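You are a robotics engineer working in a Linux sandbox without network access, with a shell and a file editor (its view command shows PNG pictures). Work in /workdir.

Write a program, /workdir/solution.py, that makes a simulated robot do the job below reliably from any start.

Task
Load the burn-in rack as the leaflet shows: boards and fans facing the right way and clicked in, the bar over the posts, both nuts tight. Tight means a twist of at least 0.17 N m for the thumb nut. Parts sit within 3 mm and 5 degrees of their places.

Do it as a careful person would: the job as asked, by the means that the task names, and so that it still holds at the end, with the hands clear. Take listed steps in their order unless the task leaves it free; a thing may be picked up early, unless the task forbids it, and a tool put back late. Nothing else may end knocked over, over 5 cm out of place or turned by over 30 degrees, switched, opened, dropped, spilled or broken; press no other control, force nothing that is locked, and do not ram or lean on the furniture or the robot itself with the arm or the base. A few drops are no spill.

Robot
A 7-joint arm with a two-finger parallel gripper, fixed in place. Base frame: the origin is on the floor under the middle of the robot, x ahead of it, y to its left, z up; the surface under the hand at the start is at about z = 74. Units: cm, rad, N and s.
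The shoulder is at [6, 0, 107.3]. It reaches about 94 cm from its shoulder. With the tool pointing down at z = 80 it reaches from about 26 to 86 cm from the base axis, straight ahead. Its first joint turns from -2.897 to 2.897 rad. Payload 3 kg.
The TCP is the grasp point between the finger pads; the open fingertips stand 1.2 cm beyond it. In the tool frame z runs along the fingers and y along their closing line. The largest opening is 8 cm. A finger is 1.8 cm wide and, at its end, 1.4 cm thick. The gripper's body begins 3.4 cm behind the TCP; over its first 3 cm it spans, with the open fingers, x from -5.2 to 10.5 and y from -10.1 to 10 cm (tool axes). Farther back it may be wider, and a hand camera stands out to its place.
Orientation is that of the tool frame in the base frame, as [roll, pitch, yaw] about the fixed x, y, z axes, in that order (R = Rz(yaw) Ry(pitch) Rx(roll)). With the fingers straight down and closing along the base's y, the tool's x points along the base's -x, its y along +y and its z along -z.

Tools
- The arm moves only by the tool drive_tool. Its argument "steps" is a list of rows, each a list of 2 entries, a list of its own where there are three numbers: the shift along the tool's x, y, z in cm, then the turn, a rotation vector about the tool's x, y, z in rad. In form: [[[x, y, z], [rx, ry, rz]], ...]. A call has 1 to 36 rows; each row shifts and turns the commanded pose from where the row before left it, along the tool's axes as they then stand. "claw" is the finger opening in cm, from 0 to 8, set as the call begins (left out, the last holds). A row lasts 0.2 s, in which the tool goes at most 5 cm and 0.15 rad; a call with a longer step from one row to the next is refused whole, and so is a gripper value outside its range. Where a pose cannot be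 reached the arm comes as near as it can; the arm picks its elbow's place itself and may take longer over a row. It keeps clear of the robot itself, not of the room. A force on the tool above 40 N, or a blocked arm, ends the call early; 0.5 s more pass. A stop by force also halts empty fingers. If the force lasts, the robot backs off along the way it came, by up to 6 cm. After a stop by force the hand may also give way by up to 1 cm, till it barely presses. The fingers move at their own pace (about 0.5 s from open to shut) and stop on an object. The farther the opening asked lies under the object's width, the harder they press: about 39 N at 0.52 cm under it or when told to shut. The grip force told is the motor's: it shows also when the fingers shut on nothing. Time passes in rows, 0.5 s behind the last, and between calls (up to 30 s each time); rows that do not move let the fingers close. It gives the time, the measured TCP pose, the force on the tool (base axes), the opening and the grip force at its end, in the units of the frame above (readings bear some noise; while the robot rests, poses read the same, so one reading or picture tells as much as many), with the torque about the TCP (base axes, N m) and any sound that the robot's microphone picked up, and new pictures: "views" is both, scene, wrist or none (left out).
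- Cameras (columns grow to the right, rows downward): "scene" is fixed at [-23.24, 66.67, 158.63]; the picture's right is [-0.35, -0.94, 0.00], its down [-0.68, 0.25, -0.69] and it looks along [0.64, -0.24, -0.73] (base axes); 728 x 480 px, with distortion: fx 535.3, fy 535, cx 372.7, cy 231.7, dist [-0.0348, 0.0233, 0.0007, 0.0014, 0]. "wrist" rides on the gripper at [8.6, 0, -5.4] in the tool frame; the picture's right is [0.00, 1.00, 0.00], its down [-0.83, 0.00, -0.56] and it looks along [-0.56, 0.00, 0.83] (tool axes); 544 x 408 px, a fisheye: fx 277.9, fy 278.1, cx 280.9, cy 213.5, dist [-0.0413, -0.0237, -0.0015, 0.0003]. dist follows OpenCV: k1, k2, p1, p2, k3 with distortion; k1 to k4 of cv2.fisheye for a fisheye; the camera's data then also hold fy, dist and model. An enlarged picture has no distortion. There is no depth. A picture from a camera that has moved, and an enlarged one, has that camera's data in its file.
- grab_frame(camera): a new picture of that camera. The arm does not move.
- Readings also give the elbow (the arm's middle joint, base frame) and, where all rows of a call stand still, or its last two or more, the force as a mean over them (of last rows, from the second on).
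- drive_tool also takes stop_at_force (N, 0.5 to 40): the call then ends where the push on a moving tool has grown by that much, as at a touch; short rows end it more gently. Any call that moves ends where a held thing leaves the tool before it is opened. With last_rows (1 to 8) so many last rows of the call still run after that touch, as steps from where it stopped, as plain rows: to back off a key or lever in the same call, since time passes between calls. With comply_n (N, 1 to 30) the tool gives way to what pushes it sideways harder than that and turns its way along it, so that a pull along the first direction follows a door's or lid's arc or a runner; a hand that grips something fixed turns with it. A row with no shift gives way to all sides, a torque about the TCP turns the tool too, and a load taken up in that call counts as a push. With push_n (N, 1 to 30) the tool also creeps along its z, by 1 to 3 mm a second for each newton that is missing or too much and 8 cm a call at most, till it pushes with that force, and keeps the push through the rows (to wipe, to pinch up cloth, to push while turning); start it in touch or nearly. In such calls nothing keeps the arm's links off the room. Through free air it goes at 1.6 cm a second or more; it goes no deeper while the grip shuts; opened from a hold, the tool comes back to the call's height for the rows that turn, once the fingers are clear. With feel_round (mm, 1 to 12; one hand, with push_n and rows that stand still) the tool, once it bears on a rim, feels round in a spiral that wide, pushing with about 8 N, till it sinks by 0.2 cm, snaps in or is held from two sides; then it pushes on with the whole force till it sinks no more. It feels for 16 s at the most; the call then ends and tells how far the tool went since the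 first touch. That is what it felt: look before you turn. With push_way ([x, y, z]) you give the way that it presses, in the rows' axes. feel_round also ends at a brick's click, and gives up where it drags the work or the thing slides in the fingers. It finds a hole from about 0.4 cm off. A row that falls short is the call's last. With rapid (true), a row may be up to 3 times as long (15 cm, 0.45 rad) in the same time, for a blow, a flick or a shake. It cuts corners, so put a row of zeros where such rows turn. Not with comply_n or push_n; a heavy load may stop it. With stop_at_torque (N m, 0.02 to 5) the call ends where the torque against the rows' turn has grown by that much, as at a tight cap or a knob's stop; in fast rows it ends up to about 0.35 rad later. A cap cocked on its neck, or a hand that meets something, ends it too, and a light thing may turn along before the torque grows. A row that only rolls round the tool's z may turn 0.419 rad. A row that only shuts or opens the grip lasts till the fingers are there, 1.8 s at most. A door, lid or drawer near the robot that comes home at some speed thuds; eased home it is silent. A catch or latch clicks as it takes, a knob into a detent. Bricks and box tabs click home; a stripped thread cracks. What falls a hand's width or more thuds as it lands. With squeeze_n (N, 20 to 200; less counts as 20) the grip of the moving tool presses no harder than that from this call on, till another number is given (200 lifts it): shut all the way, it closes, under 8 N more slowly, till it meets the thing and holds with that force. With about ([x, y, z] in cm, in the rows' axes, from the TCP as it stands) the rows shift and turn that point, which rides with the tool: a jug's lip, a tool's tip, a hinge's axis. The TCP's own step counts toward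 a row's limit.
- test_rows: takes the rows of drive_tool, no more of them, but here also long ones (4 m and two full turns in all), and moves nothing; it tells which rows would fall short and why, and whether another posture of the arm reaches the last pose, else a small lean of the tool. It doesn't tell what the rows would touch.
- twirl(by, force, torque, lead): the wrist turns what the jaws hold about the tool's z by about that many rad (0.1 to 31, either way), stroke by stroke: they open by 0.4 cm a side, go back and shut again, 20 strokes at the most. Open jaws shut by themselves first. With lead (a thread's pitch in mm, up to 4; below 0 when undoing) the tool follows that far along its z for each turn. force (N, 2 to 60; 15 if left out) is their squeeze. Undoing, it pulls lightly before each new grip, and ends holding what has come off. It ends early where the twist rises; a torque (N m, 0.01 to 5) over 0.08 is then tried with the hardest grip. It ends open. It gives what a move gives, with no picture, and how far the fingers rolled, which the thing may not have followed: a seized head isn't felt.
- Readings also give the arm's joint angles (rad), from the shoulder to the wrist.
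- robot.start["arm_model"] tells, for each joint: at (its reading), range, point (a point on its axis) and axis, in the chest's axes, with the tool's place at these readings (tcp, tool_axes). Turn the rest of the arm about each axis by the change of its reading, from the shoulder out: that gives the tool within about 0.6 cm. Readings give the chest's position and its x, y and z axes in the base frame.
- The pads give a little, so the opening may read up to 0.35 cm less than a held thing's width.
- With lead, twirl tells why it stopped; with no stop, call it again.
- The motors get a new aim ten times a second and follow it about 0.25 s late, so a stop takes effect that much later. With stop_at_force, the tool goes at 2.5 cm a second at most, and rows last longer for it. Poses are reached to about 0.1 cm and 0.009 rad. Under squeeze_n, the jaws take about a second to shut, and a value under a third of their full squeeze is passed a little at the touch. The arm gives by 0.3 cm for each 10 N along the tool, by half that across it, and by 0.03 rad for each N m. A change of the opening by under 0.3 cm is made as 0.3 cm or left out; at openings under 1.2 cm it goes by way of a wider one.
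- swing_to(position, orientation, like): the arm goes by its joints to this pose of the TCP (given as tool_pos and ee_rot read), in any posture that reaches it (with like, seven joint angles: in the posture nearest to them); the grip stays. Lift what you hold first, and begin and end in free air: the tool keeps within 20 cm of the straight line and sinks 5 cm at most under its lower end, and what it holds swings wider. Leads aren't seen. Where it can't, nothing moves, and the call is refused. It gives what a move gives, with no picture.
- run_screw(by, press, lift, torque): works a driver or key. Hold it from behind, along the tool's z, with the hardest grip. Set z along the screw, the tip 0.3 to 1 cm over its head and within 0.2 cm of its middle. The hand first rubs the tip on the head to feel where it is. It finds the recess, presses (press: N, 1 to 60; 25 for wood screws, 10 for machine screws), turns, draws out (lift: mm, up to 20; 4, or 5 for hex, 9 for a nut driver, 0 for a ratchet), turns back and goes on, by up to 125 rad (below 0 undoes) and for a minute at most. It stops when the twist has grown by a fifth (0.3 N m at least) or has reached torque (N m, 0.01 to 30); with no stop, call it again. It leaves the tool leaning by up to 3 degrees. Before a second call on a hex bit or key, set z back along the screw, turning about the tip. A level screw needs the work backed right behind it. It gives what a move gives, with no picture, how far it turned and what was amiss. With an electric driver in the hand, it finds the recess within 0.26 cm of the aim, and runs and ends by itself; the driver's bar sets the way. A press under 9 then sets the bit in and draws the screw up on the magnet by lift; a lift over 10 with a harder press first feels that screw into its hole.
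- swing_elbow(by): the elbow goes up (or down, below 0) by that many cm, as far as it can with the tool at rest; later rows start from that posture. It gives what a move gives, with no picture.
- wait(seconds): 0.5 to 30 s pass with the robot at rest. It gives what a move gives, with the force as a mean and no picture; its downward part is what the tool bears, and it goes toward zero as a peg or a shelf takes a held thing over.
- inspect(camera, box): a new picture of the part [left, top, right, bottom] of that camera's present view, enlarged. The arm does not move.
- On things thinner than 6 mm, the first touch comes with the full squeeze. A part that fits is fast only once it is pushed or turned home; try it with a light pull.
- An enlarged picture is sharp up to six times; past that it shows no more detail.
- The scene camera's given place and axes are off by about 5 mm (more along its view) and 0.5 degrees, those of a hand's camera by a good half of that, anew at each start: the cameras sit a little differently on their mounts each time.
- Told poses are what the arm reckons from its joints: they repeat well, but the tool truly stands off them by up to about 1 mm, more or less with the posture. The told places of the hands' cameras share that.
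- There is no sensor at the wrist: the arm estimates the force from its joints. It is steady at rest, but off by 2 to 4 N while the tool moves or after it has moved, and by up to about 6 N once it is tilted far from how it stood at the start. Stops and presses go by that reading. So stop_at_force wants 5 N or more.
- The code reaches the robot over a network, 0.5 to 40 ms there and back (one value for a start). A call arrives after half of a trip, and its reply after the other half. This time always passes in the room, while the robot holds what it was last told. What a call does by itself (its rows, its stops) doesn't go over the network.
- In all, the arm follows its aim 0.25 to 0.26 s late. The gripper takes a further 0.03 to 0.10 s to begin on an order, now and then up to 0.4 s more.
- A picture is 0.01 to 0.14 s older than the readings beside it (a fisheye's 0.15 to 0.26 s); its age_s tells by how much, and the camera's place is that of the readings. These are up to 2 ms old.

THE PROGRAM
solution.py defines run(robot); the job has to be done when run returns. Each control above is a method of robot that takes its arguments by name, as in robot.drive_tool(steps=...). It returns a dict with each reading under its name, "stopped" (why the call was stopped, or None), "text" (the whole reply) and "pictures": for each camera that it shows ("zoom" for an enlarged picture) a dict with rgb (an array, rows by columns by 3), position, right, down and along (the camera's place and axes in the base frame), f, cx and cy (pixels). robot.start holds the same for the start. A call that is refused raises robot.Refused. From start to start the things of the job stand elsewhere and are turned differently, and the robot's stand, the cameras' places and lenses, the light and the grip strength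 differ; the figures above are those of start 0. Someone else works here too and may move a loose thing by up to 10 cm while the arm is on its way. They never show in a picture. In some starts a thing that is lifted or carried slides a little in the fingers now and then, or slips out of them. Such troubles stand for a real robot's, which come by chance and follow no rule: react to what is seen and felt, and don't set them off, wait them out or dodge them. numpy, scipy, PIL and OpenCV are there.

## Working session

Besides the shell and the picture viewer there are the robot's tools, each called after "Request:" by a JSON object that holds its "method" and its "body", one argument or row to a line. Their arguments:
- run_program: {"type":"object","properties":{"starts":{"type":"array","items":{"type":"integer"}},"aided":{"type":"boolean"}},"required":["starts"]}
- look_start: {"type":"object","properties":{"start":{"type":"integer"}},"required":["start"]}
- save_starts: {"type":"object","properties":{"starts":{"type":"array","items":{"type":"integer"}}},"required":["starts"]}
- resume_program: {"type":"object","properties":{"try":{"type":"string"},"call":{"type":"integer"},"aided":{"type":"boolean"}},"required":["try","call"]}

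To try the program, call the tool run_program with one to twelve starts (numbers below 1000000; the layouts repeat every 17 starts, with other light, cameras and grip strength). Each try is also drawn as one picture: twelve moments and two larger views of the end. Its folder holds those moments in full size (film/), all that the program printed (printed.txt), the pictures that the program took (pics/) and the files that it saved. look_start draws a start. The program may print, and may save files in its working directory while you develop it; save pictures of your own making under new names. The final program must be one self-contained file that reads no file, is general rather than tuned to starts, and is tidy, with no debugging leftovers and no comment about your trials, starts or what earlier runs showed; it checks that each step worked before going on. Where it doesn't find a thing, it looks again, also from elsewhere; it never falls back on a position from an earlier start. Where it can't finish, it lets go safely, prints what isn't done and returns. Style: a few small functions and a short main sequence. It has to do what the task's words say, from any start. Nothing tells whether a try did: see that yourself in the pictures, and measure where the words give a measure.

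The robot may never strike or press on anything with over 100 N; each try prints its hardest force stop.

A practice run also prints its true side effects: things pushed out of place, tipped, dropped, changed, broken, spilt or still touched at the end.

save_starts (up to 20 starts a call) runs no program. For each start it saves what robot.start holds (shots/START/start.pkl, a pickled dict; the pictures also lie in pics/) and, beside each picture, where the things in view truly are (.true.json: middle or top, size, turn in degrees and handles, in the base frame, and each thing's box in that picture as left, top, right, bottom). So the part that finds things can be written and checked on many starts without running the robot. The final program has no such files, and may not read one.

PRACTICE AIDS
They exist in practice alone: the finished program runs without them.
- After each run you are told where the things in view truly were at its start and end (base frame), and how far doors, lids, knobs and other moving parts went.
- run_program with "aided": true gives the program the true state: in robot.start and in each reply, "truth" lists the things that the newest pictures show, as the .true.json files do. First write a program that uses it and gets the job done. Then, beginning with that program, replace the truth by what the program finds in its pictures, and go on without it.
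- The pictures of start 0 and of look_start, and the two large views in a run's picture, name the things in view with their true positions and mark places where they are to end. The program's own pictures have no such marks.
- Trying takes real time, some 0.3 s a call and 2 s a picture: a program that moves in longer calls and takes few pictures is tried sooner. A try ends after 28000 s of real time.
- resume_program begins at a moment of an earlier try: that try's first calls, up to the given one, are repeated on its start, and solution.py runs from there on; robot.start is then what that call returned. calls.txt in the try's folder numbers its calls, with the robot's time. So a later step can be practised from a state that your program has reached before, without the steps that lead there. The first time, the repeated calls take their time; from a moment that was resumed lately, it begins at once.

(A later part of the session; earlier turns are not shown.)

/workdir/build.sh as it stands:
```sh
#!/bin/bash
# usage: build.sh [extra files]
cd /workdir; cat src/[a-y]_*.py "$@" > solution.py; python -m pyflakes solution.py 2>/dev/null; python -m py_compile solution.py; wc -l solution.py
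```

```bash
cd /workdir && cat src/h_job.py; cat dev/inject.py dev/_cfg.py dev/f.sh
```

```text
# ------------------------------------------------------------------ handling the parts

def size_up(cell, part):
    """Looks at a part from close by and corrects its pose; says whether it is still there."""
    size, others = part.shape.radius, cell.besides(part)
    views = cell.watch(part, 13 + size, size + 2)
    ratings = {thing: rate(thing, views, others) for thing in look_alikes(part.at(part.T))}
    if max(ratings.values()) < 0.68:
        views += cell.watch(part, 16 + size, size + 4)
        places = [part.middle] + patches(part.kind, views, part.middle, 3, others)[:1]
        things = list(ratings) + list(filter(None, [search(part.kind, views, places, others, 0.68)]))
        for thing in [thing.at(thing.T) for thing in things]:
            fit(thing, views, others, [0.5, 0.5, 0.5, 10, 10, 6])
            things.append(thing)
        ratings = {thing: rate(thing, views, others) for thing in things}
    best = max(ratings, key=ratings.get)
    rest = settled(best, others)
    if part.kind != "board" and norm(rotvec(inv(rest.T) @ best.T)) < 0.15:
        ratings[rest] = rate(rest, views, others, level=True) + 0.05
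    best = max(ratings, key=ratings.get)
    trace("size_up", best, list(ratings.values()), best.middle - part.middle)  #D
    part.T = levelled(best)
    return ratings[best] > SURE


def fetch(cell, kind, seat):
    """Sizes up a loose part of this kind: one in the seat's way, else the last one handled, unless it has failed twice."""
    near, due = None, Thing(kind, SHAPES[kind], seat)
    for _ in range(4):
        loose = [thing for thing in cell.besides(*cell.fixed) if thing.kind == kind]
        loose.sort(key=lambda thing: (min(thing.gap(due), thing.gap(due.at(raised(seat, 4)))) < 1, -(cell.tries[thing] // 2)))
        if loose and cell.tries[loose[-1]] < 4 and size_up(cell, loose[-1]):
            return loose[-1]
        if loose:
            cell.things.remove(loose[-1])
            cell.ghosts.append(loose[-1])
            near = loose[-1].middle
        cell.survey(near)
    cell.ghosts = []
    raise Trouble(f"a {kind} was not found")


def drag(cell, part):
    """Draws a part that the fingers cannot get round into the open, with their tips pressed on it."""
    arm, (touch, move) = cell.arm, plan_drag(cell, part)
    trace("drag", touch, move[:3, 3])  #D
    arm.grip(0)
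    cell.travel(raised(touch, 2))
    arm.settle(raised(touch, 0.7), 0.05)
    if lower(cell, 2.4, 5, 0.1):
        arm.follow(line(arm.T, move @ arm.T, 0.3), push_n=6, push_way=(-arm.T[2, :3]).tolist())
        part.T = pose((arm.T - touch)[:3, 3] * (1, 1, 0)) @ part.T
    arm.follow(line(arm.T, raised(arm.T, 4), 0.6))
    cell.things.remove(part)
    cell.hunches = [settled(part, cell.things)]
    arm.grip(8)
    cell.survey(part.middle)


def take(cell, part, grasp):
    """Closes the fingers on the part, after a last look at it."""
    arm, opening = cell.arm, gape(grasp.width, grasp.skew)
    arm.grip(opening)
    cell.travel(skewed(part, grasp).T @ grasp.T @ grasp.back)
    seen = part.at(part.T)
    share = fit(seen, [arm.look(part.middle, part.shape.radius + 1)], cell.besides(part), [0.2, 0.2, 0.03, 0.5, 0.5, 1])
    trace("hover", share, inv(part.T) @ seen.T)  #D
    if share > 0.45:
        part.T = seen.T
    elif in_sight((arm.T @ arm.mount)[:3, 3], part, cell.besides(part)) > 0.3:
        raise Trouble(f"the {part.kind} is no longer where it was")
    goal, cell.grasp = skewed(part, grasp).T @ grasp.T, grasp
    arm.settle(goal @ grasp.back)
    arm.settle(goal if arm.follow(line(arm.T, goal, 0.3), stop_at_force=8) else raised(arm.T, 0.1), 0.04)
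    if norm((goal - arm.T)[:3, 3]) < 0.5:
        arm.grip(0)
    if abs(arm.opening - grasp.width + 0.05) > 0.4:
        trace("opening", arm.opening, inv(goal) @ arm.T)  #D
        arm.grip(opening)
        arm.follow(line(arm.T, goal @ grasp.back, 0.5))
        raise Trouble(f"the fingers did not get round the {part.kind}")
    cell.things.remove(part)
    cell.load = part.at(pose((inv(arm.T) @ goal)[:3, 3] * (1, 0, 1)) @ inv(grasp.T))


def lift(cell):
    """Draws the part up; a board that leans in a slot is first set upright, lest it jam there."""
    arm, held = cell.arm, cell.arm.T @ cell.load.T
    if cell.load.kind == "board" and tilt(held) < 7:
        foot = pose(held[:3, 3])
        arm.follow(line(arm.T, foot @ pose(turn=np.cross(held[:3, 2], Z)) @ inv(foot) @ arm.T, 0.2))
    if not arm.follow(line(arm.T, raised(arm.T, 2), 0.3), stop_at_force=20):
        raise Trouble(f"the {let_go(cell).kind} is held fast")
    study_load(cell)


def holding(cell):
    return cell.load is not None and cell.arm.opening > cell.grasp.width - 0.7


def study_load(cell):
    """Corrects the pose of the part in the fingers by a picture, which it returns."""
    arm, load = cell.arm, cell.load
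    if not holding(cell):
        raise Trouble("a part has slipped out of the fingers")
    view = arm.look(apply(arm.T, load.middle), load.shape.radius + 2)
    if in_sight(view.T[:3, 3], load.at(arm.T @ load.T), [t for t in cell.things if t is not cell.rack]) < 0.4:
        return view
    shares = {}
    for slack, enough in ((1, 0.75), (4, 0.55), (10, 0)):
        held = load.at(arm.T @ load.T)
        spread = [0.15 * slack ** 0.8, 0.05 * slack ** 0.6, 0.15 * slack ** 0.8, 0.4 * slack ** 0.6, 1.5 * slack, slack ** 0.6]
        shares[held] = fit(held, [view], cell.things, spread, arm.T, arm.T[:3, 3]) - 0.015 * slack
        if max(shares.values()) > enough:
            break
    held = max(shares, key=shares.get)
    trace("load", list(shares.values()), inv(arm.T) @ held.T @ cell.grasp.T)  #D
    if shares[held] < 0.35:
        raise Trouble(f"the {load.kind} does not lie in the fingers as it should")
    load.T = inv(arm.T) @ held.T
    return view


def let_go(cell):
    """Opens the fingers and draws them off the part, which it returns."""
    arm, part = cell.arm, cell.load.at(cell.arm.T @ cell.load.T)
    arm.grip(gape(cell.grasp.width))
    cell.load = None
    cell.things.append(part)
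    arm.follow(line(arm.T, arm.T @ cell.grasp.back, 0.6))
    return part


def lower(cell, depth, force=7, stride=0.15):
    """Lowers the hand slowly till it bears on something; says whether it does."""
    arm = cell.arm
    return not arm.follow(line(arm.T, raised(arm.T, -depth), stride), stop_at_force=force)


def set_down(cell, place):
    """Brings the part in the hand to rest on the bench, in this pose."""
    cell.carry(raised(place, 2.5))
    study_load(cell)
    cell.arm.settle(raised(place, 0.5) @ inv(cell.load.T), 0.06)
    lower(cell, 1.2, 6, 0.1)


def aim(cell, seat, height):
    """Brings the part to this height over its seat (given in the rack's frame), by a picture of both."""
    arm = cell.arm
    view = study_load(cell)
    held, rack = cell.load.at(arm.T @ cell.load.T), cell.rack.at(cell.rack.T)
    point = apply(rack.T, seat[:3, 3])
    views = [view] if held.shape.radius > 8 else [view, arm.look(point, 14)]
    share = fit(rack, views, cell.besides(cell.rack) + [held], [0.1, 0.1, 0.05, 0.1, 0.1, 0.2], pivot=point)
    goal = (rack.T if share > 0.4 else cell.rack.T) @ seat
    trace("aim", share, inv(cell.rack.T @ seat) @ goal, "off", inv(goal) @ held.T)  #D
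    if cell.clearance(goal @ inv(cell.load.T), arm.opening, cell.things) < 0:
        raise Trouble(f"the {held.kind} has slid too far in the fingers")
    arm.settle(raised(goal, height) @ inv(cell.load.T))
    return goal


def insert(cell, seat, entry):
    """Lowers the part in the hand from the height at which it enters its seat till it is down."""
    arm = cell.arm
    cell.carry(raised(cell.rack.T @ seat, entry + 2))
    for _ in range(3):
        aim(cell, seat, entry + 0.5)
        goal = aim(cell, seat, entry + 0.3)
        lower(cell, entry + 0.8, stride=0.15 if entry > 0.6 else 0.08)
        trace("lowered", inv(goal) @ arm.T @ cell.load.T, arm.force)  #D
        for force, options in ((10, {}), (15, {}), (12, {"feel_round": 3})):
            if holding(cell) and (arm.T @ cell.load.T - goal)[2, 3] > 0.3:
                arm.push(force, **options)
                trace("eased", force, inv(goal) @ arm.T @ cell.load.T, arm.force)  #D
        if (arm.T @ cell.load.T - goal)[2, 3] < 0.3:
            study_load(cell)
        if (arm.T @ cell.load.T - goal)[2, 3] < 0.4:
            return
        arm.follow(line(arm.T, raised(arm.T, (raised(goal, entry + 0.5) - arm.T @ cell.load.T)[2, 3]), 0.3))
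    raise Trouble(f"the {cell.load.kind} does not enter its seat")


def press(cell):
    cell.arm.push(8)


def click_in(cell):
    """Presses harder and harder till a click has been heard."""
    for force in (15, 20, 25, 30, 30):
        if not cell.arm.clicks:
            cell.arm.push(force)
            trace("pressed", force, cell.arm.T, cell.arm.force)  #D
    if not cell.arm.clicks:
        raise Trouble(f"the {cell.load.kind} does not click in")


def roll(arm, angle):
    """Rolls the tool about its z in short calls; returns the twist that each ends with."""
    twists = []
    for _ in range(8):
        arm.follow(line(arm.T, arm.T @ rot("z", angle / 8), 0.7), 0)
        twists.append(arm.twist)
    return twists


def tighten(cell):
    """Runs the nut down its post, and wrings it with the hardest grip till that shows it to be tight."""
    arm, rolled = cell.arm, 0.0
    start = apply(arm.T, cell.load.T[:3, 3] * (1, 0, 1))

    def centre():
        height = max(cell.rack.T[2, 3] + NUT_SEAT, start[2] - 0.1 - 0.1 * rolled / (2 * np.pi))
        arm.settle(shift(*start[:2], height + GRIPS["nut"][0].point[2]) @ rot("z", heading(arm.T[:3, 0]) + 180) @ DOWN, 0.05)

    for _ in range(10):
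        reply = arm.note(arm.robot.twirl(by=9, lead=1, torque=0.3))
        rolled += reply["fingers rolled"]
        centre()
        if reply["stopped"] or rolled > 50:
            idle = np.median(roll(arm, -55 - np.degrees(arm.joints[6])))
            centre()
            arm.grip(0)
            twist = np.percentile(roll(arm, 100), 75) - idle if holding(cell) else 0
            trace("twist", twist, rolled, arm.opening)  #D
            if twist > 0.19:
                return
            rolled += np.radians(100)
    raise Trouble("the nut does not come tight")


def in_place(cell, part, seat, views):
    """Whether the views show the part within 3 mm and 5 degrees of its seat, facing the right way."""
    rack = cell.rack.at(cell.rack.T)
    fit(rack, views, cell.besides(cell.rack), [0.1, 0.1, 0.05, 0.1, 0.1, 0.2], pivot=part.middle)
    due = part.at(rack.T @ seat)
    shares = {thing: fit(thing, views, cell.besides(part), [0.15, 0.15, 0.2, 1, 1, 1])
              for thing in look_alikes(due.at(due.T))}
    seen = max(shares, key=shares.get)
    trace("sits", part.kind, list(shares.values()), seen.middle - due.middle, np.degrees(rotvec(inv(due.T) @ seen.T)))  #D
    return shares[seen] > 0.5 and norm(seen.middle - due.middle) < 0.3 and norm(rotvec(inv(due.T) @ seen.T)) < np.radians(5)


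def sits(cell, part, seat):
    size = part.shape.radius
    return (in_place(cell, part, seat, [cell.arm.look(part.middle, size + 5)])
            or in_place(cell, part, seat, cell.watch(part, 15 + size, size + 5, 3)))


# ------------------------------------------------------------------ the job

# A part enters its seat at the height "entry"; "run" is how far it is then screwed down.
Step = namedtuple("Step", "kind seat entry fasten run", defaults=[0])
NUT_SEAT = 9.06
JOB = ([Step("guide", shift(0, y, PLATE) @ rot("z", 180 * (y > 0)), 0.7, press) for y in (3.25, -3.25)]
       + [Step("board", shift(x, 0, SLOT_FLOOR), 3.4, click_in) for x in SLOTS]
       + [Step("fan", shift(x, y, PLATE), 0.7, click_in) for x, y in FAN_POCKETS]
       + [Step("sleeve", shift(x, y, PLATE), POST_TOP - PLATE, press) for x, y in POSTS]
       + [Step("bar", shift(0, POSTS[0][1], 8.26), 2.0, press)]
       + [Step("nut", shift(x, y, NUT_SEAT), 0.5, tighten, 0.72) for x, y in POSTS])


def has_entered(step, part, place):
    """Whether the part already stands straight in its seat, though it may not be home."""
    off = inv(place) @ part.T
    return norm(off[:2, 3]) < 0.25 and off[2, 3] < step.run + 0.45 and norm(rotvec(off)[:2 + (step.kind not in ROUND)]) < 0.07


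def move_on(cell, step):
    """Takes a part to the step's seat, or to a place from which it can get there; says whether it is seated."""
    seat = cell.rack.T @ step.seat
    part = fetch(cell, step.kind, seat)
    cell.tries[part] += 1
    grasp, place, final = plan(cell, part, seat, step.run + step.entry + 2, 0 if step.run else 25)
    if grasp is None:
        drag(cell, part)
        return False
    trace("plan", step.kind, grasp.name, grasp.skew, final, place, "lean", tilt(part.T @ grasp.T @ DOWN), place is not None and tilt(place @ grasp.T @ DOWN))  #D
    cell.tries[grasp.name] += 1
    take(cell, part, grasp)
    if final and has_entered(step, part, place):
        lower(cell, 0.4)
    else:
        lift(cell)
        cell.arm.clicks = 0
        if place is None:
            raise Trouble(f"the {step.kind} cannot be turned upright")
        if final or (step.kind == "board" and tilt(place) < 5):
            insert(cell, raised(inv(cell.rack.T) @ place, step.run), step.entry)
        else:
            set_down(cell, place)
    if final:
        step.fasten(cell)
    part = let_go(cell)
    part.T = place
    if final and sits(cell, part, inv(cell.rack.T) @ place):
        cell.fixed.append(part)
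        cell.seats[part] = inv(cell.rack.T) @ place
    return part in cell.fixed


def put_away(cell):
    """Lowers the part in the hand onto a free spot of the bench, as it hangs, and lets go."""
    arm, load = cell.arm, cell.load
    for rise in (1, 2, 3, 3):
        if cell.clearance(arm.T, arm.opening, cell.things, load=load) < 0.5:
            arm.follow(line(arm.T, raised(arm.T, rise), 0.3), stop_at_force=25)
    held = load.at(arm.T @ load.T)
    for spot, yaw in product(free_spots(cell, held, 3, 8), (0, 45, -45, 90, -90, 180)):
        there = stood(held.at(pose(spot) @ rot("z", yaw) @ pose(-held.middle) @ held.T), [])
        way = holding(cell) and cell.route(raised(there.T, 3) @ inv(load.T))
        if way and arm.follow(way):
            break
    if holding(cell):
        lower(cell, 20, 6)
        let_go(cell)


def free_hand(cell):
    """Puts away what the hand holds and draws it out from among the things; returns a part that it lost, as it left."""
    arm = cell.arm
    if holding(cell):
        put_away(cell)
    lost, cell.load = cell.load and cell.load.at(arm.T @ cell.load.T), None
    for _ in range(4):
        if cell.clearance(arm.T, arm.opening, cell.things) < 1 or (lost and arm.T[2, 3] < BENCH_Z + 14):
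            arm.follow(line(arm.T, arm.T @ shift(z=-3), 0.6), stop_at_force=20)
    return lost


def recover(cell, step):
    """Frees the hand, and looks for what fell out of it: where it fell, in its seat, and elsewhere."""
    lost = free_hand(cell)
    if lost:
        heights = np.arange(step.run + 0.15, step.run + step.entry, 0.7)
        cell.hunches = [stood(lost, cell.things)] + [lost.at(raised(cell.rack.T @ step.seat, h)) for h in heights]
        cell.arm.grip(8)
        cell.survey(lost.middle)


def install(cell, step):
    troubles, cell.tries, cell.hunches, cell.ghosts = [], Counter(), [], []
    for _ in range(16):
        try:
            recover(cell, step)
            if move_on(cell, step):
                return
        except (Trouble, cell.arm.robot.Refused) as trouble:
            trace("TROUBLE", trouble)  #D
            troubles.append(str(trouble))
    raise Trouble("; ".join(dict.fromkeys(troubles)) or f"the {step.kind} does not come to sit in its place")


def inspect_work(cell):
    """Draws the hand back from the rack, and names the parts that are out of place."""
    cell.arm.grip(8)
    views = cell.watch(cell.rack, 32, 17, 3)
    return [part.kind for part, seat in cell.seats.items()
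            if not in_place(cell, part, seat, views) and not sits(cell, part, seat)]


def run(robot):
    robot = _Spy(robot)  #D
    cell, to_do = Cell(robot), list(JOB)
    _STATE["cell"] = cell  #D
    try:
        cell.find_fixtures()
        cell.survey()
        cell.calibrate(cell.watch(cell.rack, 26, 17, 3))
        while to_do:
            checkpoint(cell, to_do[0])  #D
            install(cell, to_do[0])
            to_do.pop(0)
        amiss = inspect_work(cell)
        print(f"Not done, out of place: {', '.join(amiss)}." if amiss else "The rack is loaded.")
    except (Trouble, robot.Refused) as trouble:
        print(f"Not done: {', '.join(step.kind for step in to_do) or 'the last check'} ({trouble}).")
        with suppress(Trouble, robot.Refused):
            free_hand(cell)
    except Exception:  #D
        import traceback; trace(traceback.format_exc()); print("CRASH")  #D
_follow = Arm.follow; _INJ = dict(left=None, load=None, step=None, n=0)
def _follow_inj(arm, poses, rest=2, **options):
    cell = _STATE.get("cell"); I = _INJ
    if cell and cell.load is not None and I["load"] is not cell.load:
        I["load"] = cell.load; I.setdefault("rng", np.random.default_rng(int(abs(cell.rack.T[:2, 3]).sum() * 1e4) + SEED))
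        I["left"] = I["rng"].uniform(2, 50) if I["rng"].random() < ODDS.get(cell.load.kind, 0) and I["n"] < 1 else None
    if cell and cell.load is not None and I["left"] is not None and not options and arm.opening > 0.5:
        p = arm.T
        for i, T in enumerate(poses):
            I["left"] -= norm((T - p)[:3, 3]); p = T
            if I["left"] < 0:
                I["left"] = None; I["n"] += 1
                if i: _follow(arm, poses[:i], 0)
                _follow(arm, [q for q in poses[i:i + 2] if norm((q - arm.T)[:3, 3]) < 4.9][:1], 1, claw=float(min(8, cell.grasp.width + 0.8)))
                _follow(arm, [], 4, claw=0.0)
                trace("INJECT", cell.load.kind, "at", apply(inv(cell.rack.T), apply(arm.T, cell.load.middle)))
                raise Trouble("injected")
    return _follow(arm, poses, rest, **options)
Arm.follow = _follow_inj
_install = install
def install(cell, step):
    _INJ["n"] = 0; i = [s is step for s in JOB].index(True)
    if i in SKIP: return
    try: _install(cell, step)
    except Trouble as t:
        trace("FAILED", i, step.kind, t); print("failed", i, step.kind); cell.arm.look_from_outside()
        with suppress(Trouble): free_hand(cell)
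        if step.kind in ("guide",): raise
        if step.kind in ("sleeve", "bar"): SKIP.extend(range(12, 15))
SEED=1; SKIP=[]; ODDS=dict(guide=.45,board=.3,fan=.5,sleeve=.55,bar=.7,nut=.55)
#!/bin/bash
# f.sh run from lines width [exclude]
grep -v "  \* " $(ls -d /workdir/runs/*$1 | tail -1)/log.txt | sed -n "/$2/,\$p" | sed -E 's/ +/ /g; s/\[ /[/g; s/^[0-9]+s //; s/; the commanded.*//; s/ r\[[^]]*\]>/>/g' | grep -Ev "^c[0-9]* v[0-9]* (${5:-search})" | head -$3 | cut -c1-${4:-150}
```

```bash
cd /workdir && ./build.sh dev/hook.py && nproc && free -g
```

```text
1847 solution.py
2
               total        used        free      shared  buff/cache   available
Mem:               3           0           3           0           0           3
Swap:              0           0           0
```

Request:
{"method": "run_program", "body": {
  "starts": [34,35,37,39,42,43,46,47,48,49,50,36]
}}

```text
start 34: the program ran to its end; ended at 2118 s after 988 calls; force stops 0; side effects: none; picture: runs/031_start34/film.png
truly, at the start (base frame, cm): card guide middle [58.5, 14.9, 76.1], turned -45.0 degrees; spacer sleeve middle [58.1, 37.1, 78.2], turned -45.0 degrees; card guide middle [59.9, 22.2, 76.1], turned 131.0 degrees; spacer sleeve middle [68.7, 26.5, 78.2], turned -45.0 degrees; hold-down bar middle [36.9, 44.2, 76.8], turned -49.0 degrees; burn-in board middle [18.5, 71.6, 79.4], turned -160.0 degrees; burn-in board middle [21.6, 72.8, 79.4], turned -160.0 degrees; burn-in board middle [24.7, 73.9, 79.4], turned -160.0 degrees; burn-in board middle [27.8, 75.0, 79.4], turned -160.0 degrees; burn-in board middle [30.9, 76.2, 79.4], turned -160.0 degrees; burn-in board middle [34.0, 77.3, 79.4], turned -160.0 degrees; cooling fan middle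 [65.1, 40.4, 78.2], turned -45.0 degrees; thumb nut middle [63.5, 34.4, 75.5], turned 62.0 degrees; cooling fan middle [72.0, 33.6, 78.2], turned -45.0 degrees; thumb nut middle [82.7, 28.8, 74.7], turned -121.0 degrees
truly, at the end (base frame, cm): card guide middle [46.4, 53.4, 77.5], turned -45.0 degrees; spacer sleeve middle [36.7, 61.4, 78.8], turned -29.0 degrees; card guide middle [41.8, 48.8, 77.5], turned 135.0 degrees; spacer sleeve middle [54.4, 43.8, 78.8], turned 53.0 degrees; hold-down bar middle [45.5, 52.6, 85.1], turned 135.0 degrees; burn-in board middle [39.2, 56.0, 80.8], turned -45.0 degrees; burn-in board middle [41.3, 53.9, 80.8], turned -45.0 degrees; burn-in board middle [43.4, 51.8, 80.8], turned -45.0 degrees; burn-in board middle [45.5, 49.6, 80.8], turned -45.0 degrees; burn-in board middle [47.7, 47.5, 80.8], turned -45.0 degrees; burn-in board middle [49.8, 45.4, 80.8], turned -45.0 degrees; cooling fan middle [51.8, 53.0, 78.8], turned -45.0 degrees; thumb nut middle [54.4, 43.8, 83.8], turned 48.0 degrees; cooling fan middle [45.9, 58.9, 78.8], turned -45.0 degrees; thumb nut middle [36.7, 61.4, 83.8], turned -111.0 degrees; board holder middle [26.6, 74.6, 74.7], turned -70.0 degrees
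The rack is loaded.

start 35: the program ran to its end; ended at 2683 s after 1220 calls; force stops 1, the hardest at 40 N; side effects: none; picture: runs/031_start35/film.png
truly, at the start (base frame, cm): card guide middle [52.8, 21.1, 76.1], turned -59.0 degrees; spacer sleeve middle [55.2, 31.0, 78.2], turned -44.0 degrees; card guide middle [59.8, 44.3, 76.1], turned 43.0 degrees; spacer sleeve middle [66.0, 20.5, 78.2], turned -44.0 degrees; hold-down bar middle [29.6, 34.4, 76.8], turned -36.0 degrees; burn-in board middle [12.5, 53.0, 79.4], turned -123.0 degrees; burn-in board middle [14.3, 55.8, 79.4], turned -123.0 degrees; burn-in board middle [16.2, 58.5, 79.4], turned -123.0 degrees; burn-in board middle [18.0, 61.3, 79.4], turned -123.0 degrees; burn-in board middle [19.8, 64.0, 79.4], turned -123.0 degrees; burn-in board middle [21.6, 66.8, 79.4], turned -123.0 degrees; cooling fan middle [62.3, 34.3, 78.2], turned -44.0 degrees; thumb nut middle [58.7, 27.6, 75.5], turned -44.0 degrees; cooling fan middle [69.1, 27.6, 78.2], turned -44.0 degrees; thumb nut middle [74.6, 34.5, 74.7], turned 135.0 degrees
truly, at the end (base frame, cm): card guide middle [42.8, 49.9, 77.5], turned -45.0 degrees; spacer sleeve middle [50.9, 40.2, 78.8], turned -8.0 degrees; card guide middle [38.2, 45.3, 77.5], turned 135.0 degrees; spacer sleeve middle [33.2, 57.9, 78.8], turned 1.0 degrees; hold-down bar middle [42.1, 49.1, 85.1], turned -45.0 degrees; burn-in board middle [35.6, 52.5, 80.8], turned -45.0 degrees; burn-in board middle [37.8, 50.3, 80.8], turned -45.0 degrees; burn-in board middle [39.9, 48.2, 80.8], turned -45.0 degrees; burn-in board middle [42.0, 46.1, 80.8], turned -45.0 degrees; burn-in board middle [44.1, 44.0, 80.8], turned -45.0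 degrees; burn-in board middle [46.3, 41.9, 80.8], turned -45.0 degrees; cooling fan middle [48.3, 49.4, 78.8], turned -45.0 degrees; thumb nut middle [50.8, 40.2, 83.8], turned -50.0 degrees; cooling fan middle [42.4, 55.4, 78.8], turned -45.0 degrees; thumb nut middle [33.2, 57.9, 83.8], turned -31.0 degrees; leaflet middle [53.9, 77.5, 87.3], turned -55.0 degrees
The rack is loaded.

start 37: the program ran to its end; ended at 2162 s after 965 calls; force stops 0; side effects: none; picture: runs/031_start37/film.png
truly, at the start (base frame, cm): card guide middle [54.1, 4.6, 76.1], turned 126.0 degrees; spacer sleeve middle [50.1, 23.0, 78.2], turned -50.0 degrees; card guide middle [69.7, 35.4, 76.1], turned -67.0 degrees; spacer sleeve middle [59.8, 11.5, 78.2], turned -50.0 degrees; hold-down bar middle [29.4, 30.1, 76.8], turned -54.0 degrees; burn-in board middle [10.6, 47.5, 79.4], turned -102.0 degrees; burn-in board middle [11.3, 50.7, 79.4], turned -102.0 degrees; burn-in board middle [11.9, 54.0, 79.4], turned -102.0 degrees; burn-in board middle [12.6, 57.2, 79.4], turned -102.0 degrees; burn-in board middle [13.3, 60.4, 79.4], turned -102.0 degrees; burn-in board middle [14.0, 63.6, 79.4], turned -102.0 degrees; cooling fan middle [57.5, 25.6, 78.2], turned -50.0 degrees; thumb nut middle [54.5, 21.4, 75.5], turned 4.0 degrees; cooling fan middle [63.6, 18.2, 78.2], turned -50.0 degrees; thumb nut middle [77.1, 16.5, 74.7], turned 48.0 degrees; fittings holder middle [57.6, 19.5, 75.1], turned -50.0 degrees
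truly, at the end (base frame, cm): card guide middle [39.3, 39.3, 77.5], turned -45.0 degrees; spacer sleeve middle [29.7, 47.3, 78.8], turned -43.0 degrees; card guide middle [34.7, 34.7, 77.5], turned 135.0 degrees; spacer sleeve middle [47.4, 29.6, 78.8], turned 53.0 degrees; hold-down bar middle [38.5, 38.5, 85.1], turned 135.0 degrees; burn-in board middle [32.1, 41.9, 80.8], turned -45.0 degrees; burn-in board middle [34.2, 39.7, 80.8], turned -45.0 degrees; burn-in board middle [36.3, 37.6, 80.8], turned -45.0 degrees; burn-in board middle [38.5, 35.5, 80.8], turned -45.0 degrees; burn-in board middle [40.6, 33.4, 80.8], turned -45.0 degrees; burn-in board middle [42.7, 31.2, 80.8], turned -45.0 degrees; cooling fan middle [44.8, 38.8, 78.8], turned -45.0 degrees; thumb nut middle [47.3, 29.6, 83.8], turned 74.0 degrees; cooling fan middle [38.8, 44.8, 78.8], turned -45.0 degrees; thumb nut middle [29.6, 47.3, 83.8], turned 58.0 degrees; leaflet middle [46.9, 64.4, 87.3], turned -28.0 degrees
The rack is loaded.

start 39: the program ran to its end; ended at 2058 s after 968 calls; force stops 0; side effects: none; picture: runs/031_start39/film.png
truly, at the start (base frame, cm): card guide middle [58.1, 18.5, 76.1], turned -35.0 degrees; spacer sleeve middle [66.4, 28.4, 78.2], turned -24.0 degrees; card guide middle [59.8, 36.4, 76.1], turned -135.0 degrees; spacer sleeve middle [80.1, 22.1, 78.2], turned -24.0 degrees; hold-down bar middle [41.1, 41.7, 76.8], turned -40.0 degrees; burn-in board middle [25.3, 55.2, 79.4], turned -110.0 degrees; burn-in board middle [26.5, 58.3, 79.4], turned -110.0 degrees; burn-in board middle [27.6, 61.4, 79.4], turned -110.0 degrees; burn-in board middle [28.8, 64.5, 79.4], turned -110.0 degrees; burn-in board middle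 [29.9, 67.6, 79.4], turned -110.0 degrees; burn-in board middle [31.0, 70.7, 79.4], turned -110.0 degrees; cooling fan middle [71.9, 33.9, 78.2], turned -24.0 degrees; thumb nut middle [70.9, 26.3, 75.5], turned -24.0 degrees; cooling fan middle [80.7, 29.9, 78.2], turned -24.0 degrees; thumb nut middle [76.2, 26.2, 75.5], turned 77.0 degrees
truly, at the end (base frame, cm): card guide middle [49.9, 49.9, 77.5], turned -45.0 degrees; spacer sleeve middle [58.0, 40.2, 78.8], turned 81.0 degrees; card guide middle [45.3, 45.3, 77.5], turned 135.0 degrees; spacer sleeve middle [40.2, 57.9, 78.8], turned 23.0 degrees; hold-down bar middle [49.1, 49.1, 85.1], turned 135.0 degrees; burn-in board middle [42.7, 52.5, 80.8], turned -45.0 degrees; burn-in board middle [44.8, 50.3, 80.8], turned -45.0 degrees; burn-in board middle [47.0, 48.2, 80.8], turned -45.0 degrees; burn-in board middle [49.1, 46.1, 80.8], turned -45.0 degrees; burn-in board middle [51.2, 44.0, 80.8], turned -45.0 degrees; burn-in board middle [53.3, 41.9, 80.8], turned -45.0 degrees; cooling fan middle [55.4, 49.4, 78.8], turned -45.0 degrees; thumb nut middle [40.2, 57.9, 83.8], turned -26.0 degrees; cooling fan middle [49.4, 55.4, 78.8], turned -45.0 degrees; thumb nut middle [57.9, 40.2, 83.8], turned 81.0 degrees; board holder middle [28.2, 63.3, 74.7], turned -20.0 degrees
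The rack is loaded.

start 42: the program ran to its end; ended at 2369 s after 1110 calls; force stops 0; side effects: none; picture: runs/031_start42/film.png
truly, at the start (base frame, cm): card guide middle [73.5, -54.0, 76.1], turned -169.0 degrees; spacer sleeve middle [63.3, -32.5, 78.2], turned -90.0 degrees; card guide middle [74.2, -10.4, 76.1], turned -104.0 degrees; spacer sleeve middle [63.3, -47.5, 78.2], turned -90.0 degrees; hold-down bar middle [43.1, -10.5, 76.8], turned -90.0 degrees; burn-in board middle [56.6, 19.3, 79.4], turned -173.0 degrees; burn-in board middle [59.9, 19.7, 79.4], turned -173.0 degrees; burn-in board middle [63.1, 20.1, 79.4], turned -173.0 degrees; burn-in board middle [66.4, 20.5, 79.4], turned -173.0 degrees; burn-in board middle [69.7, 20.8, 79.4], turned -173.0 degrees; burn-in board middle [73.0, 21.2, 79.4], turned -173.0 degrees; cooling fan middle [70.6, -35.2, 78.2], turned -90.0 degrees; thumb nut middle [64.0, -26.9, 74.7], turned -60.0 degrees; cooling fan middle [70.6, -44.8, 78.2], turned -90.0 degrees; thumb nut middle [64.5, -41.5, 75.5], turned -90.0 degrees; board holder middle [65.2, 20.3, 74.7], turned -83.0 degrees
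truly, at the end (base frame, cm): card guide middle [65.6, -10.0, 77.5], turned -90.0 degrees; spacer sleeve middle [64.4, 2.5, 78.8], turned -97.0 degrees; card guide middle [59.0, -10.0, 77.5], turned 90.0 degrees; spacer sleeve middle [64.4, -22.5, 78.8], turned -123.0 degrees; hold-down bar middle [64.4, -10.0, 85.1], turned -90.0 degrees; burn-in board middle [62.3, -3.1, 80.8], turned -90.0 degrees; burn-in board middle [62.3, -6.1, 80.8], turned -90.0 degrees; burn-in board middle [62.3, -9.1, 80.8], turned -90.0 degrees; burn-in board middle [62.3, -12.1, 80.8], turned -90.0 degrees; burn-in board middle [62.3, -15.1, 80.8], turned -90.0 degrees; burn-in board middle [62.3, -18.1, 80.8], turned -90.0 degrees; cooling fan middle [69.1, -14.2, 78.8], turned -90.0 degrees; thumb nut middle [64.4, -22.5, 83.8], turned -131.0 degrees; cooling fan middle [69.1, -5.8, 78.8], turned -90.0 degrees; thumb nut middle [64.4, 2.5, 83.8], turned -87.0 degrees; leaflet middle [92.6, -15.1, 87.3], turned -86.0 degrees
The rack is loaded.

start 43: the program ran to its end; ended at 2311 s after 1000 calls; force stops 0; side effects: none; picture: runs/031_start43/film.png
truly, at the start (base frame, cm): card guide middle [49.7, 14.6, 76.1], turned 112.0 degrees; spacer sleeve middle [56.8, 29.0, 78.2], turned -52.0 degrees; card guide middle [33.0, 34.1, 76.1], turned -50.0 degrees; spacer sleeve middle [66.0, 17.1, 78.2], turned -52.0 degrees; hold-down bar middle [30.6, 30.6, 76.8], turned -45.0 degrees; burn-in board middle [14.9, 45.5, 79.4], turned -140.0 degrees; burn-in board middle [17.4, 47.6, 79.4], turned -140.0 degrees; burn-in board middle [20.0, 49.7, 79.4], turned -140.0 degrees; burn-in board middle [22.5, 51.8, 79.4], turned -140.0 degrees; burn-in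 board middle [25.1, 53.9, 79.4], turned -140.0 degrees; burn-in board middle [27.6, 56.0, 79.4], turned -140.0 degrees; cooling fan middle [64.2, 31.3, 78.2], turned -52.0 degrees; thumb nut middle [59.8, 25.1, 75.5], turned -52.0 degrees; cooling fan middle [72.9, 30.1, 75.2], turned 127.0 degrees; thumb nut middle [82.0, 17.5, 74.7], turned 1.0 degrees; board holder middle [21.6, 51.0, 74.7], turned -50.0 degrees
truly, at the end (base frame, cm): card guide middle [42.9, 42.8, 77.5], turned -45.0 degrees; spacer sleeve middle [33.1, 50.8, 78.8], turned -30.0 degrees; card guide middle [38.2, 38.2, 77.5], turned 135.0 degrees; spacer sleeve middle [50.9, 33.1, 78.8], turned 53.0 degrees; hold-down bar middle [42.0, 42.0, 85.1], turned -45.0 degrees; burn-in board middle [35.6, 45.4, 80.8], turned -45.0 degrees; burn-in board middle [37.8, 43.3, 80.8], turned -45.0 degrees; burn-in board middle [39.9, 41.1, 80.8], turned -45.0 degrees; burn-in board middle [42.0, 39.0, 80.8], turned -45.0 degrees; burn-in board middle [44.1, 36.9, 80.8], turned -45.0 degrees; burn-in board middle [46.2, 34.8, 80.8], turned -45.0 degrees; cooling fan middle [48.3, 42.3, 78.8], turned -45.0 degrees; thumb nut middle [50.8, 33.2, 83.8], turned -74.0 degrees; cooling fan middle [42.4, 48.3, 78.8], turned -45.0 degrees; thumb nut middle [33.2, 50.8, 83.8], turned 9.0 degrees; leaflet middle [47.4, 64.8, 87.3], turned -44.0 degrees
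The rack is loaded.

start 46: the program ran to its end; ended at 2413 s after 1119 calls; force stops 0; side effects: none; picture: runs/031_start46/film.png
truly, at the start (base frame, cm): card guide middle [53.9, -28.9, 76.1], turned -33.0 degrees; spacer sleeve middle [68.4, -16.5, 78.2], turned -74.0 degrees; card guide middle [58.6, -7.4, 76.1], turned -77.0 degrees; spacer sleeve middle [72.6, -31.0, 78.2], turned -74.0 degrees; hold-down bar middle [52.2, -5.5, 76.8], turned -93.0 degrees; burn-in board middle [63.2, 26.6, 79.4], turned 172.0 degrees; burn-in board middle [66.5, 26.1, 79.4], turned 172.0 degrees; burn-in board middle [69.7, 25.7, 79.4], turned 172.0 degrees; burn-in board middle [73.0, 25.2, 79.4], turned 172.0 degrees; burn-in board middle [76.3, 24.7, 79.4], turned 172.0 degrees; burn-in board middle [79.5, 24.2, 79.4], turned 172.0 degrees; cooling fan middle [76.2, -17.1, 78.2], turned -74.0 degrees; thumb nut middle [71.3, -22.1, 75.5], turned -112.0 degrees; cooling fan middle [78.8, -26.3, 78.2], turned -74.0 degrees; thumb nut middle [68.3, -36.3, 74.7], turned -37.0 degrees; fittings holder middle [73.9, -22.8, 75.1], turned -74.0 degrees
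truly, at the end (base frame, cm): card guide middle [70.6, 5.0, 77.5], turned -90.0 degrees; spacer sleeve middle [69.4, 17.5, 78.8], turned -51.0 degrees; card guide middle [64.0, 5.0, 77.5], turned 90.0 degrees; spacer sleeve middle [69.4, -7.5, 78.8], turned 46.0 degrees; hold-down bar middle [69.4, 5.1, 85.1], turned -90.0 degrees; burn-in board middle [67.3, 8.9, 80.8], turned -90.0 degrees; burn-in board middle [67.3, 11.9, 80.8], turned -90.0 degrees; burn-in board middle [67.3, 5.9, 80.8], turned -90.0 degrees; burn-in board middle [67.3, 2.9, 80.8], turned -90.0 degrees; burn-in board middle [67.3, -0.1, 80.8], turned -90.0 degrees; burn-in board middle [67.3, -3.1, 80.8], turned -90.0 degrees; cooling fan middle [74.1, 0.8, 78.8], turned -90.0 degrees; thumb nut middle [69.4, -7.5, 83.8], turned -120.0 degrees; cooling fan middle [74.1, 9.2, 78.8], turned -90.0 degrees; thumb nut middle [69.4, 17.5, 83.8], turned -17.0 degrees; leaflet middle [97.3, 10.7, 87.3], turned -86.0 degrees
The rack is loaded.

start 47: the program ran to its end; ended at 2799 s after 1281 calls; force stops 0; side effects: none; picture: runs/031_start47/film.png
truly, at the start (base frame, cm): card guide middle [63.4, 4.8, 76.1], turned -45.0 degrees; spacer sleeve middle [75.5, 25.1, 78.2], turned -37.0 degrees; card guide middle [72.9, 14.9, 76.1], turned -38.0 degrees; spacer sleeve middle [87.5, 16.1, 78.2], turned -37.0 degrees; hold-down bar middle [48.7, 31.9, 76.8], turned -57.0 degrees; burn-in board middle [34.4, 56.5, 79.4], turned -109.0 degrees; burn-in board middle [35.5, 59.6, 79.4], turned -109.0 degrees; burn-in board middle [36.5, 62.8, 79.4], turned -109.0 degrees; burn-in board middle [37.6, 65.9, 79.4], turned -109.0 degrees; burn-in board middle [38.6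, 69.0, 79.4], turned -109.0 degrees; burn-in board middle [39.7, 72.2, 79.4], turned -109.0 degrees; cooling fan middle [82.0, 29.3, 78.2], turned -37.0 degrees; thumb nut middle [68.8, 28.2, 74.7], turned 62.0 degrees; cooling fan middle [89.7, 23.6, 78.2], turned -37.0 degrees; thumb nut middle [83.6, 19.0, 75.5], turned -37.0 degrees
truly, at the end (base frame, cm): card guide middle [57.0, 42.8, 77.5], turned -45.0 degrees; spacer sleeve middle [65.0, 33.1, 78.8], turned 67.0 degrees; card guide middle [52.3, 38.2, 77.5], turned 135.0 degrees; spacer sleeve middle [47.3, 50.8, 78.8], turned -132.0 degrees; hold-down bar middle [56.2, 42.0, 85.1], turned 135.0 degrees; burn-in board middle [49.8, 45.4, 80.8], turned -45.0 degrees; burn-in board middle [51.9, 43.3, 80.8], turned -45.0 degrees; burn-in board middle [54.0, 41.1, 80.8], turned -45.0 degrees; burn-in board middle [56.1, 39.0, 80.8], turned -45.0 degrees; burn-in board middle [58.3, 36.9, 80.8], turned -45.0 degrees; burn-in board middle [60.4, 34.8, 80.8], turned -45.0 degrees; cooling fan middle [62.4, 42.3, 78.8], turned -45.0 degrees; thumb nut middle [47.3, 50.8, 83.8], turned 50.0 degrees; cooling fan middle [56.5, 48.3, 78.8], turned -45.0 degrees; thumb nut middle [65.0, 33.1, 83.8], turned 5.0 degrees; board holder middle [37.1, 64.8, 74.7], turned -19.0 degrees
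The rack is loaded.

start 48: the program ran to its end; ended at 2983 s after 1348 calls; force stops 0; side effects: none; picture: runs/031_start48/film.png
truly, at the start (base frame, cm): card guide middle [75.6, 18.6, 76.1], turned 128.0 degrees; spacer sleeve middle [72.1, 32.1, 78.2], turned -45.0 degrees; card guide middle [58.8, 23.2, 76.1], turned 138.0 degrees; spacer sleeve middle [82.8, 21.5, 78.2], turned -45.0 degrees; hold-down bar middle [30.8, 38.8, 76.8], turned -50.0 degrees; burn-in board middle [29.4, 55.7, 79.4], turned -105.0 degrees; burn-in board middle [30.2, 58.9, 79.4], turned -105.0 degrees; burn-in board middle [31.1, 62.1, 79.4], turned -105.0 degrees; burn-in board middle [31.9, 65.3, 79.4], turned -105.0 degrees; burn-in board middle [32.8, 68.5, 79.4], turned -105.0 degrees; burn-in board middle [33.6, 71.7, 79.4], turned -105.0 degrees; cooling fan middle [79.2, 35.4, 78.2], turned -45.0 degrees; thumb nut middle [75.6, 28.6, 75.5], turned -45.0 degrees; cooling fan middle [86.0, 28.6, 78.2], turned -45.0 degrees; thumb nut middle [85.8, 19.9, 74.9], turned -54.0 degrees
truly, at the end (base frame, cm): card guide middle [48.8, 41.8, 77.5], turned 135.0 degrees; spacer sleeve middle [61.5, 36.7, 78.8], turned 64.0 degrees; card guide middle [53.4, 46.4, 77.5], turned -45.0 degrees; spacer sleeve middle [43.8, 54.4, 78.8], turned -4.0 degrees; hold-down bar middle [52.6, 45.5, 85.1], turned -45.0 degrees; burn-in board middle [46.2, 48.9, 80.8], turned -45.0 degrees; burn-in board middle [48.4, 46.8, 80.8], turned -45.0 degrees; burn-in board middle [50.5, 44.7, 80.8], turned -45.0 degrees; burn-in board middle [52.6, 42.6, 80.8], turned -45.0 degrees; burn-in board middle [54.7, 40.5, 80.8], turned -45.0 degrees; burn-in board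 middle [56.8, 38.3, 80.8], turned -45.0 degrees; cooling fan middle [58.9, 45.9, 78.8], turned -45.0 degrees; thumb nut middle [61.4, 36.7, 83.8], turned -49.0 degrees; cooling fan middle [53.0, 51.8, 78.8], turned -45.0 degrees; thumb nut middle [43.8, 54.4, 83.8], turned -51.0 degrees; leaflet middle [82.5, 56.8, 87.3], turned -48.0 degrees
The rack is loaded.

start 49: the program ran to its end; ended at 2145 s after 994 calls; force stops 0; side effects: none; picture: runs/031_start49/film.png
truly, at the start (base frame, cm): card guide middle [52.3, 16.9, 76.1], turned 149.0 degrees; spacer sleeve middle [65.2, 33.5, 78.2], turned -55.0 degrees; card guide middle [55.1, 24.1, 76.1], turned -58.0 degrees; spacer sleeve middle [73.8, 21.2, 78.2], turned -55.0 degrees; hold-down bar middle [38.2, 42.1, 76.8], turned -38.0 degrees; burn-in board middle [20.4, 61.9, 79.4], turned -141.0 degrees; burn-in board middle [23.0, 64.0, 79.4], turned -141.0 degrees; burn-in board middle [25.6, 66.1, 79.4], turned -141.0 degrees; burn-in board middle [28.1, 68.1, 79.4], turned -141.0 degrees; burn-in board middle [30.7, 70.2, 79.4], turned -141.0 degrees; burn-in board middle [33.3, 72.3, 79.4], turned -141.0 degrees; cooling fan middle [70.5, 42.3, 75.8], turned -134.0 degrees; thumb nut middle [60.4, 37.3, 75.0], turned -111.0 degrees; cooling fan middle [78.2, 27.6, 78.2], turned -55.0 degrees; thumb nut middle [71.0, 25.2, 75.5], turned -55.0 degrees; board holder middle [27.2, 67.4, 74.7], turned -51.0 degrees
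truly, at the end (base frame, cm): card guide middle [49.9, 49.9, 77.5], turned -45.0 degrees; spacer sleeve middle [40.2, 57.9, 78.8], turned -35.0 degrees; card guide middle [45.3, 45.3, 77.5], turned 135.0 degrees; spacer sleeve middle [57.9, 40.2, 78.8], turned 50.0 degrees; hold-down bar middle [49.1, 49.1, 85.1], turned 135.0 degrees; burn-in board middle [42.7, 52.5, 80.8], turned -45.0 degrees; burn-in board middle [44.8, 50.3, 80.8], turned -45.0 degrees; burn-in board middle [46.9, 48.2, 80.8], turned -45.0 degrees; burn-in board middle [49.1, 46.1, 80.8], turned -45.0 degrees; burn-in board middle [51.2, 44.0, 80.8], turned -45.0 degrees; burn-in board middle [53.3, 41.9, 80.8], turned -45.0 degrees; cooling fan middle [49.4, 55.4, 78.8], turned -45.0 degrees; thumb nut middle [57.9, 40.2, 83.8], turned -5.0 degrees; cooling fan middle [55.4, 49.4, 78.8], turned -45.0 degrees; thumb nut middle [40.2, 57.9, 83.8], turned -50.0 degrees; fittings holder middle [72.2, 29.3, 75.1], turned -55.0 degrees
The rack is loaded.

start 50: the program ran to its end; ended at 2603 s after 1121 calls; force stops 0; side effects: none; picture: runs/031_start50/film.png
truly, at the start (base frame, cm): card guide middle [56.0, 16.8, 76.1], turned 138.0 degrees; spacer sleeve middle [59.3, 35.4, 78.2], turned -53.0 degrees; card guide middle [59.3, 20.9, 76.1], turned -41.0 degrees; spacer sleeve middle [68.4, 23.4, 78.2], turned -53.0 degrees; hold-down bar middle [33.3, 36.3, 76.8], turned -40.0 degrees; burn-in board middle [14.9, 71.7, 79.4], turned -166.0 degrees; burn-in board middle [18.1, 72.5, 79.4], turned -166.0 degrees; burn-in board middle [21.3, 73.3, 79.4], turned -166.0 degrees; burn-in board middle [24.5, 74.1, 79.4], turned -166.0 degrees; burn-in board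 middle [27.7, 74.9, 79.4], turned -166.0 degrees; burn-in board middle [30.9, 75.7, 79.4], turned -166.0 degrees; cooling fan middle [60.3, 55.3, 75.2], turned -116.0 degrees; thumb nut middle [62.6, 36.5, 75.5], turned -64.0 degrees; cooling fan middle [72.6, 30.0, 78.2], turned -53.0 degrees; thumb nut middle [65.4, 27.3, 75.5], turned -53.0 degrees; fittings holder middle [66.7, 31.5, 75.1], turned -53.0 degrees
truly, at the end (base frame, cm): card guide middle [46.4, 53.4, 77.5], turned -45.0 degrees; spacer sleeve middle [36.7, 61.4, 78.8], turned -36.0 degrees; card guide middle [41.7, 48.8, 77.5], turned 135.0 degrees; spacer sleeve middle [54.4, 43.8, 78.8], turned 52.0 degrees; hold-down bar middle [45.5, 52.6, 85.1], turned -45.0 degrees; burn-in board middle [39.2, 56.0, 80.8], turned -45.0 degrees; burn-in board middle [41.3, 53.9, 80.8], turned -45.0 degrees; burn-in board middle [43.4, 51.8, 80.8], turned -45.0 degrees; burn-in board middle [45.5, 49.6, 80.8], turned -45.0 degrees; burn-in board middle [47.7, 47.5, 80.8], turned -45.0 degrees; burn-in board middle [49.8, 45.4, 80.8], turned -45.0 degrees; cooling fan middle [51.8, 53.0, 78.8], turned -45.0 degrees; thumb nut middle [54.4, 43.8, 83.8], turned 4.0 degrees; cooling fan middle [45.9, 58.9, 78.8], turned -45.0 degrees; thumb nut middle [36.7, 61.4, 83.8], turned -42.0 degrees; board holder middle [23.3, 73.7, 74.7], turned -77.0 degrees
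The rack is loaded.

start 36: the program ran to its end; ended at 1996 s after 947 calls; force stops 0; side effects: none; picture: runs/031_start36/film.png
truly, at the start (base frame, cm): card guide middle [73.4, 28.2, 76.1], turned 116.0 degrees; spacer sleeve middle [54.7, 20.3, 78.2], turned -49.0 degrees; card guide middle [51.2, 10.3, 76.1], turned 150.0 degrees; spacer sleeve middle [64.5, 8.9, 78.2], turned -49.0 degrees; hold-down bar middle [36.1, 31.7, 76.8], turned -53.0 degrees; burn-in board middle [15.7, 51.3, 79.4], turned -123.0 degrees; burn-in board middle [17.6, 54.0, 79.4], turned -123.0 degrees; burn-in board middle [19.4, 56.8, 79.4], turned -123.0 degrees; burn-in board middle [21.2, 59.5, 79.4], turned -123.0 degrees; burn-in board middle [23.0, 62.3, 79.4], turned -123.0 degrees; burn-in board middle [24.8, 65.1, 79.4], turned -123.0 degrees; cooling fan middle [62.0, 23.0, 78.2], turned -49.0 degrees; thumb nut middle [58.7, 18.4, 75.5], turned 150.0 degrees; cooling fan middle [68.3, 15.8, 78.2], turned -49.0 degrees; thumb nut middle [60.4, 13.3, 75.5], turned 7.0 degrees; board holder middle [20.6, 58.6, 74.7], turned -33.0 degrees
truly, at the end (base frame, cm): card guide middle [38.2, 38.2, 77.5], turned 135.0 degrees; spacer sleeve middle [50.9, 33.2, 78.8], turned 54.0 degrees; card guide middle [42.9, 42.8, 77.5], turned -45.0 degrees; spacer sleeve middle [33.2, 50.8, 78.8], turned -5.0 degrees; hold-down bar middle [42.0, 42.0, 85.1], turned 135.0 degrees; burn-in board middle [35.6, 45.4, 80.8], turned -45.0 degrees; burn-in board middle [37.8, 43.3, 80.8], turned -45.0 degrees; burn-in board middle [39.9, 41.1, 80.8], turned -45.0 degrees; burn-in board middle [42.0, 39.0, 80.8], turned -45.0 degrees; burn-in board middle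 [44.1, 36.9, 80.8], turned -45.0 degrees; burn-in board middle [46.2, 34.8, 80.8], turned -45.0 degrees; cooling fan middle [48.3, 42.3, 78.8], turned -45.0 degrees; thumb nut middle [50.8, 33.2, 83.8], turned 155.0 degrees; cooling fan middle [42.4, 48.3, 78.8], turned -45.0 degrees; thumb nut middle [33.2, 50.8, 83.8], turned 15.0 degrees; board holder middle [20.6, 58.5, 74.7], turned -34.0 degrees
The rack is loaded.
```

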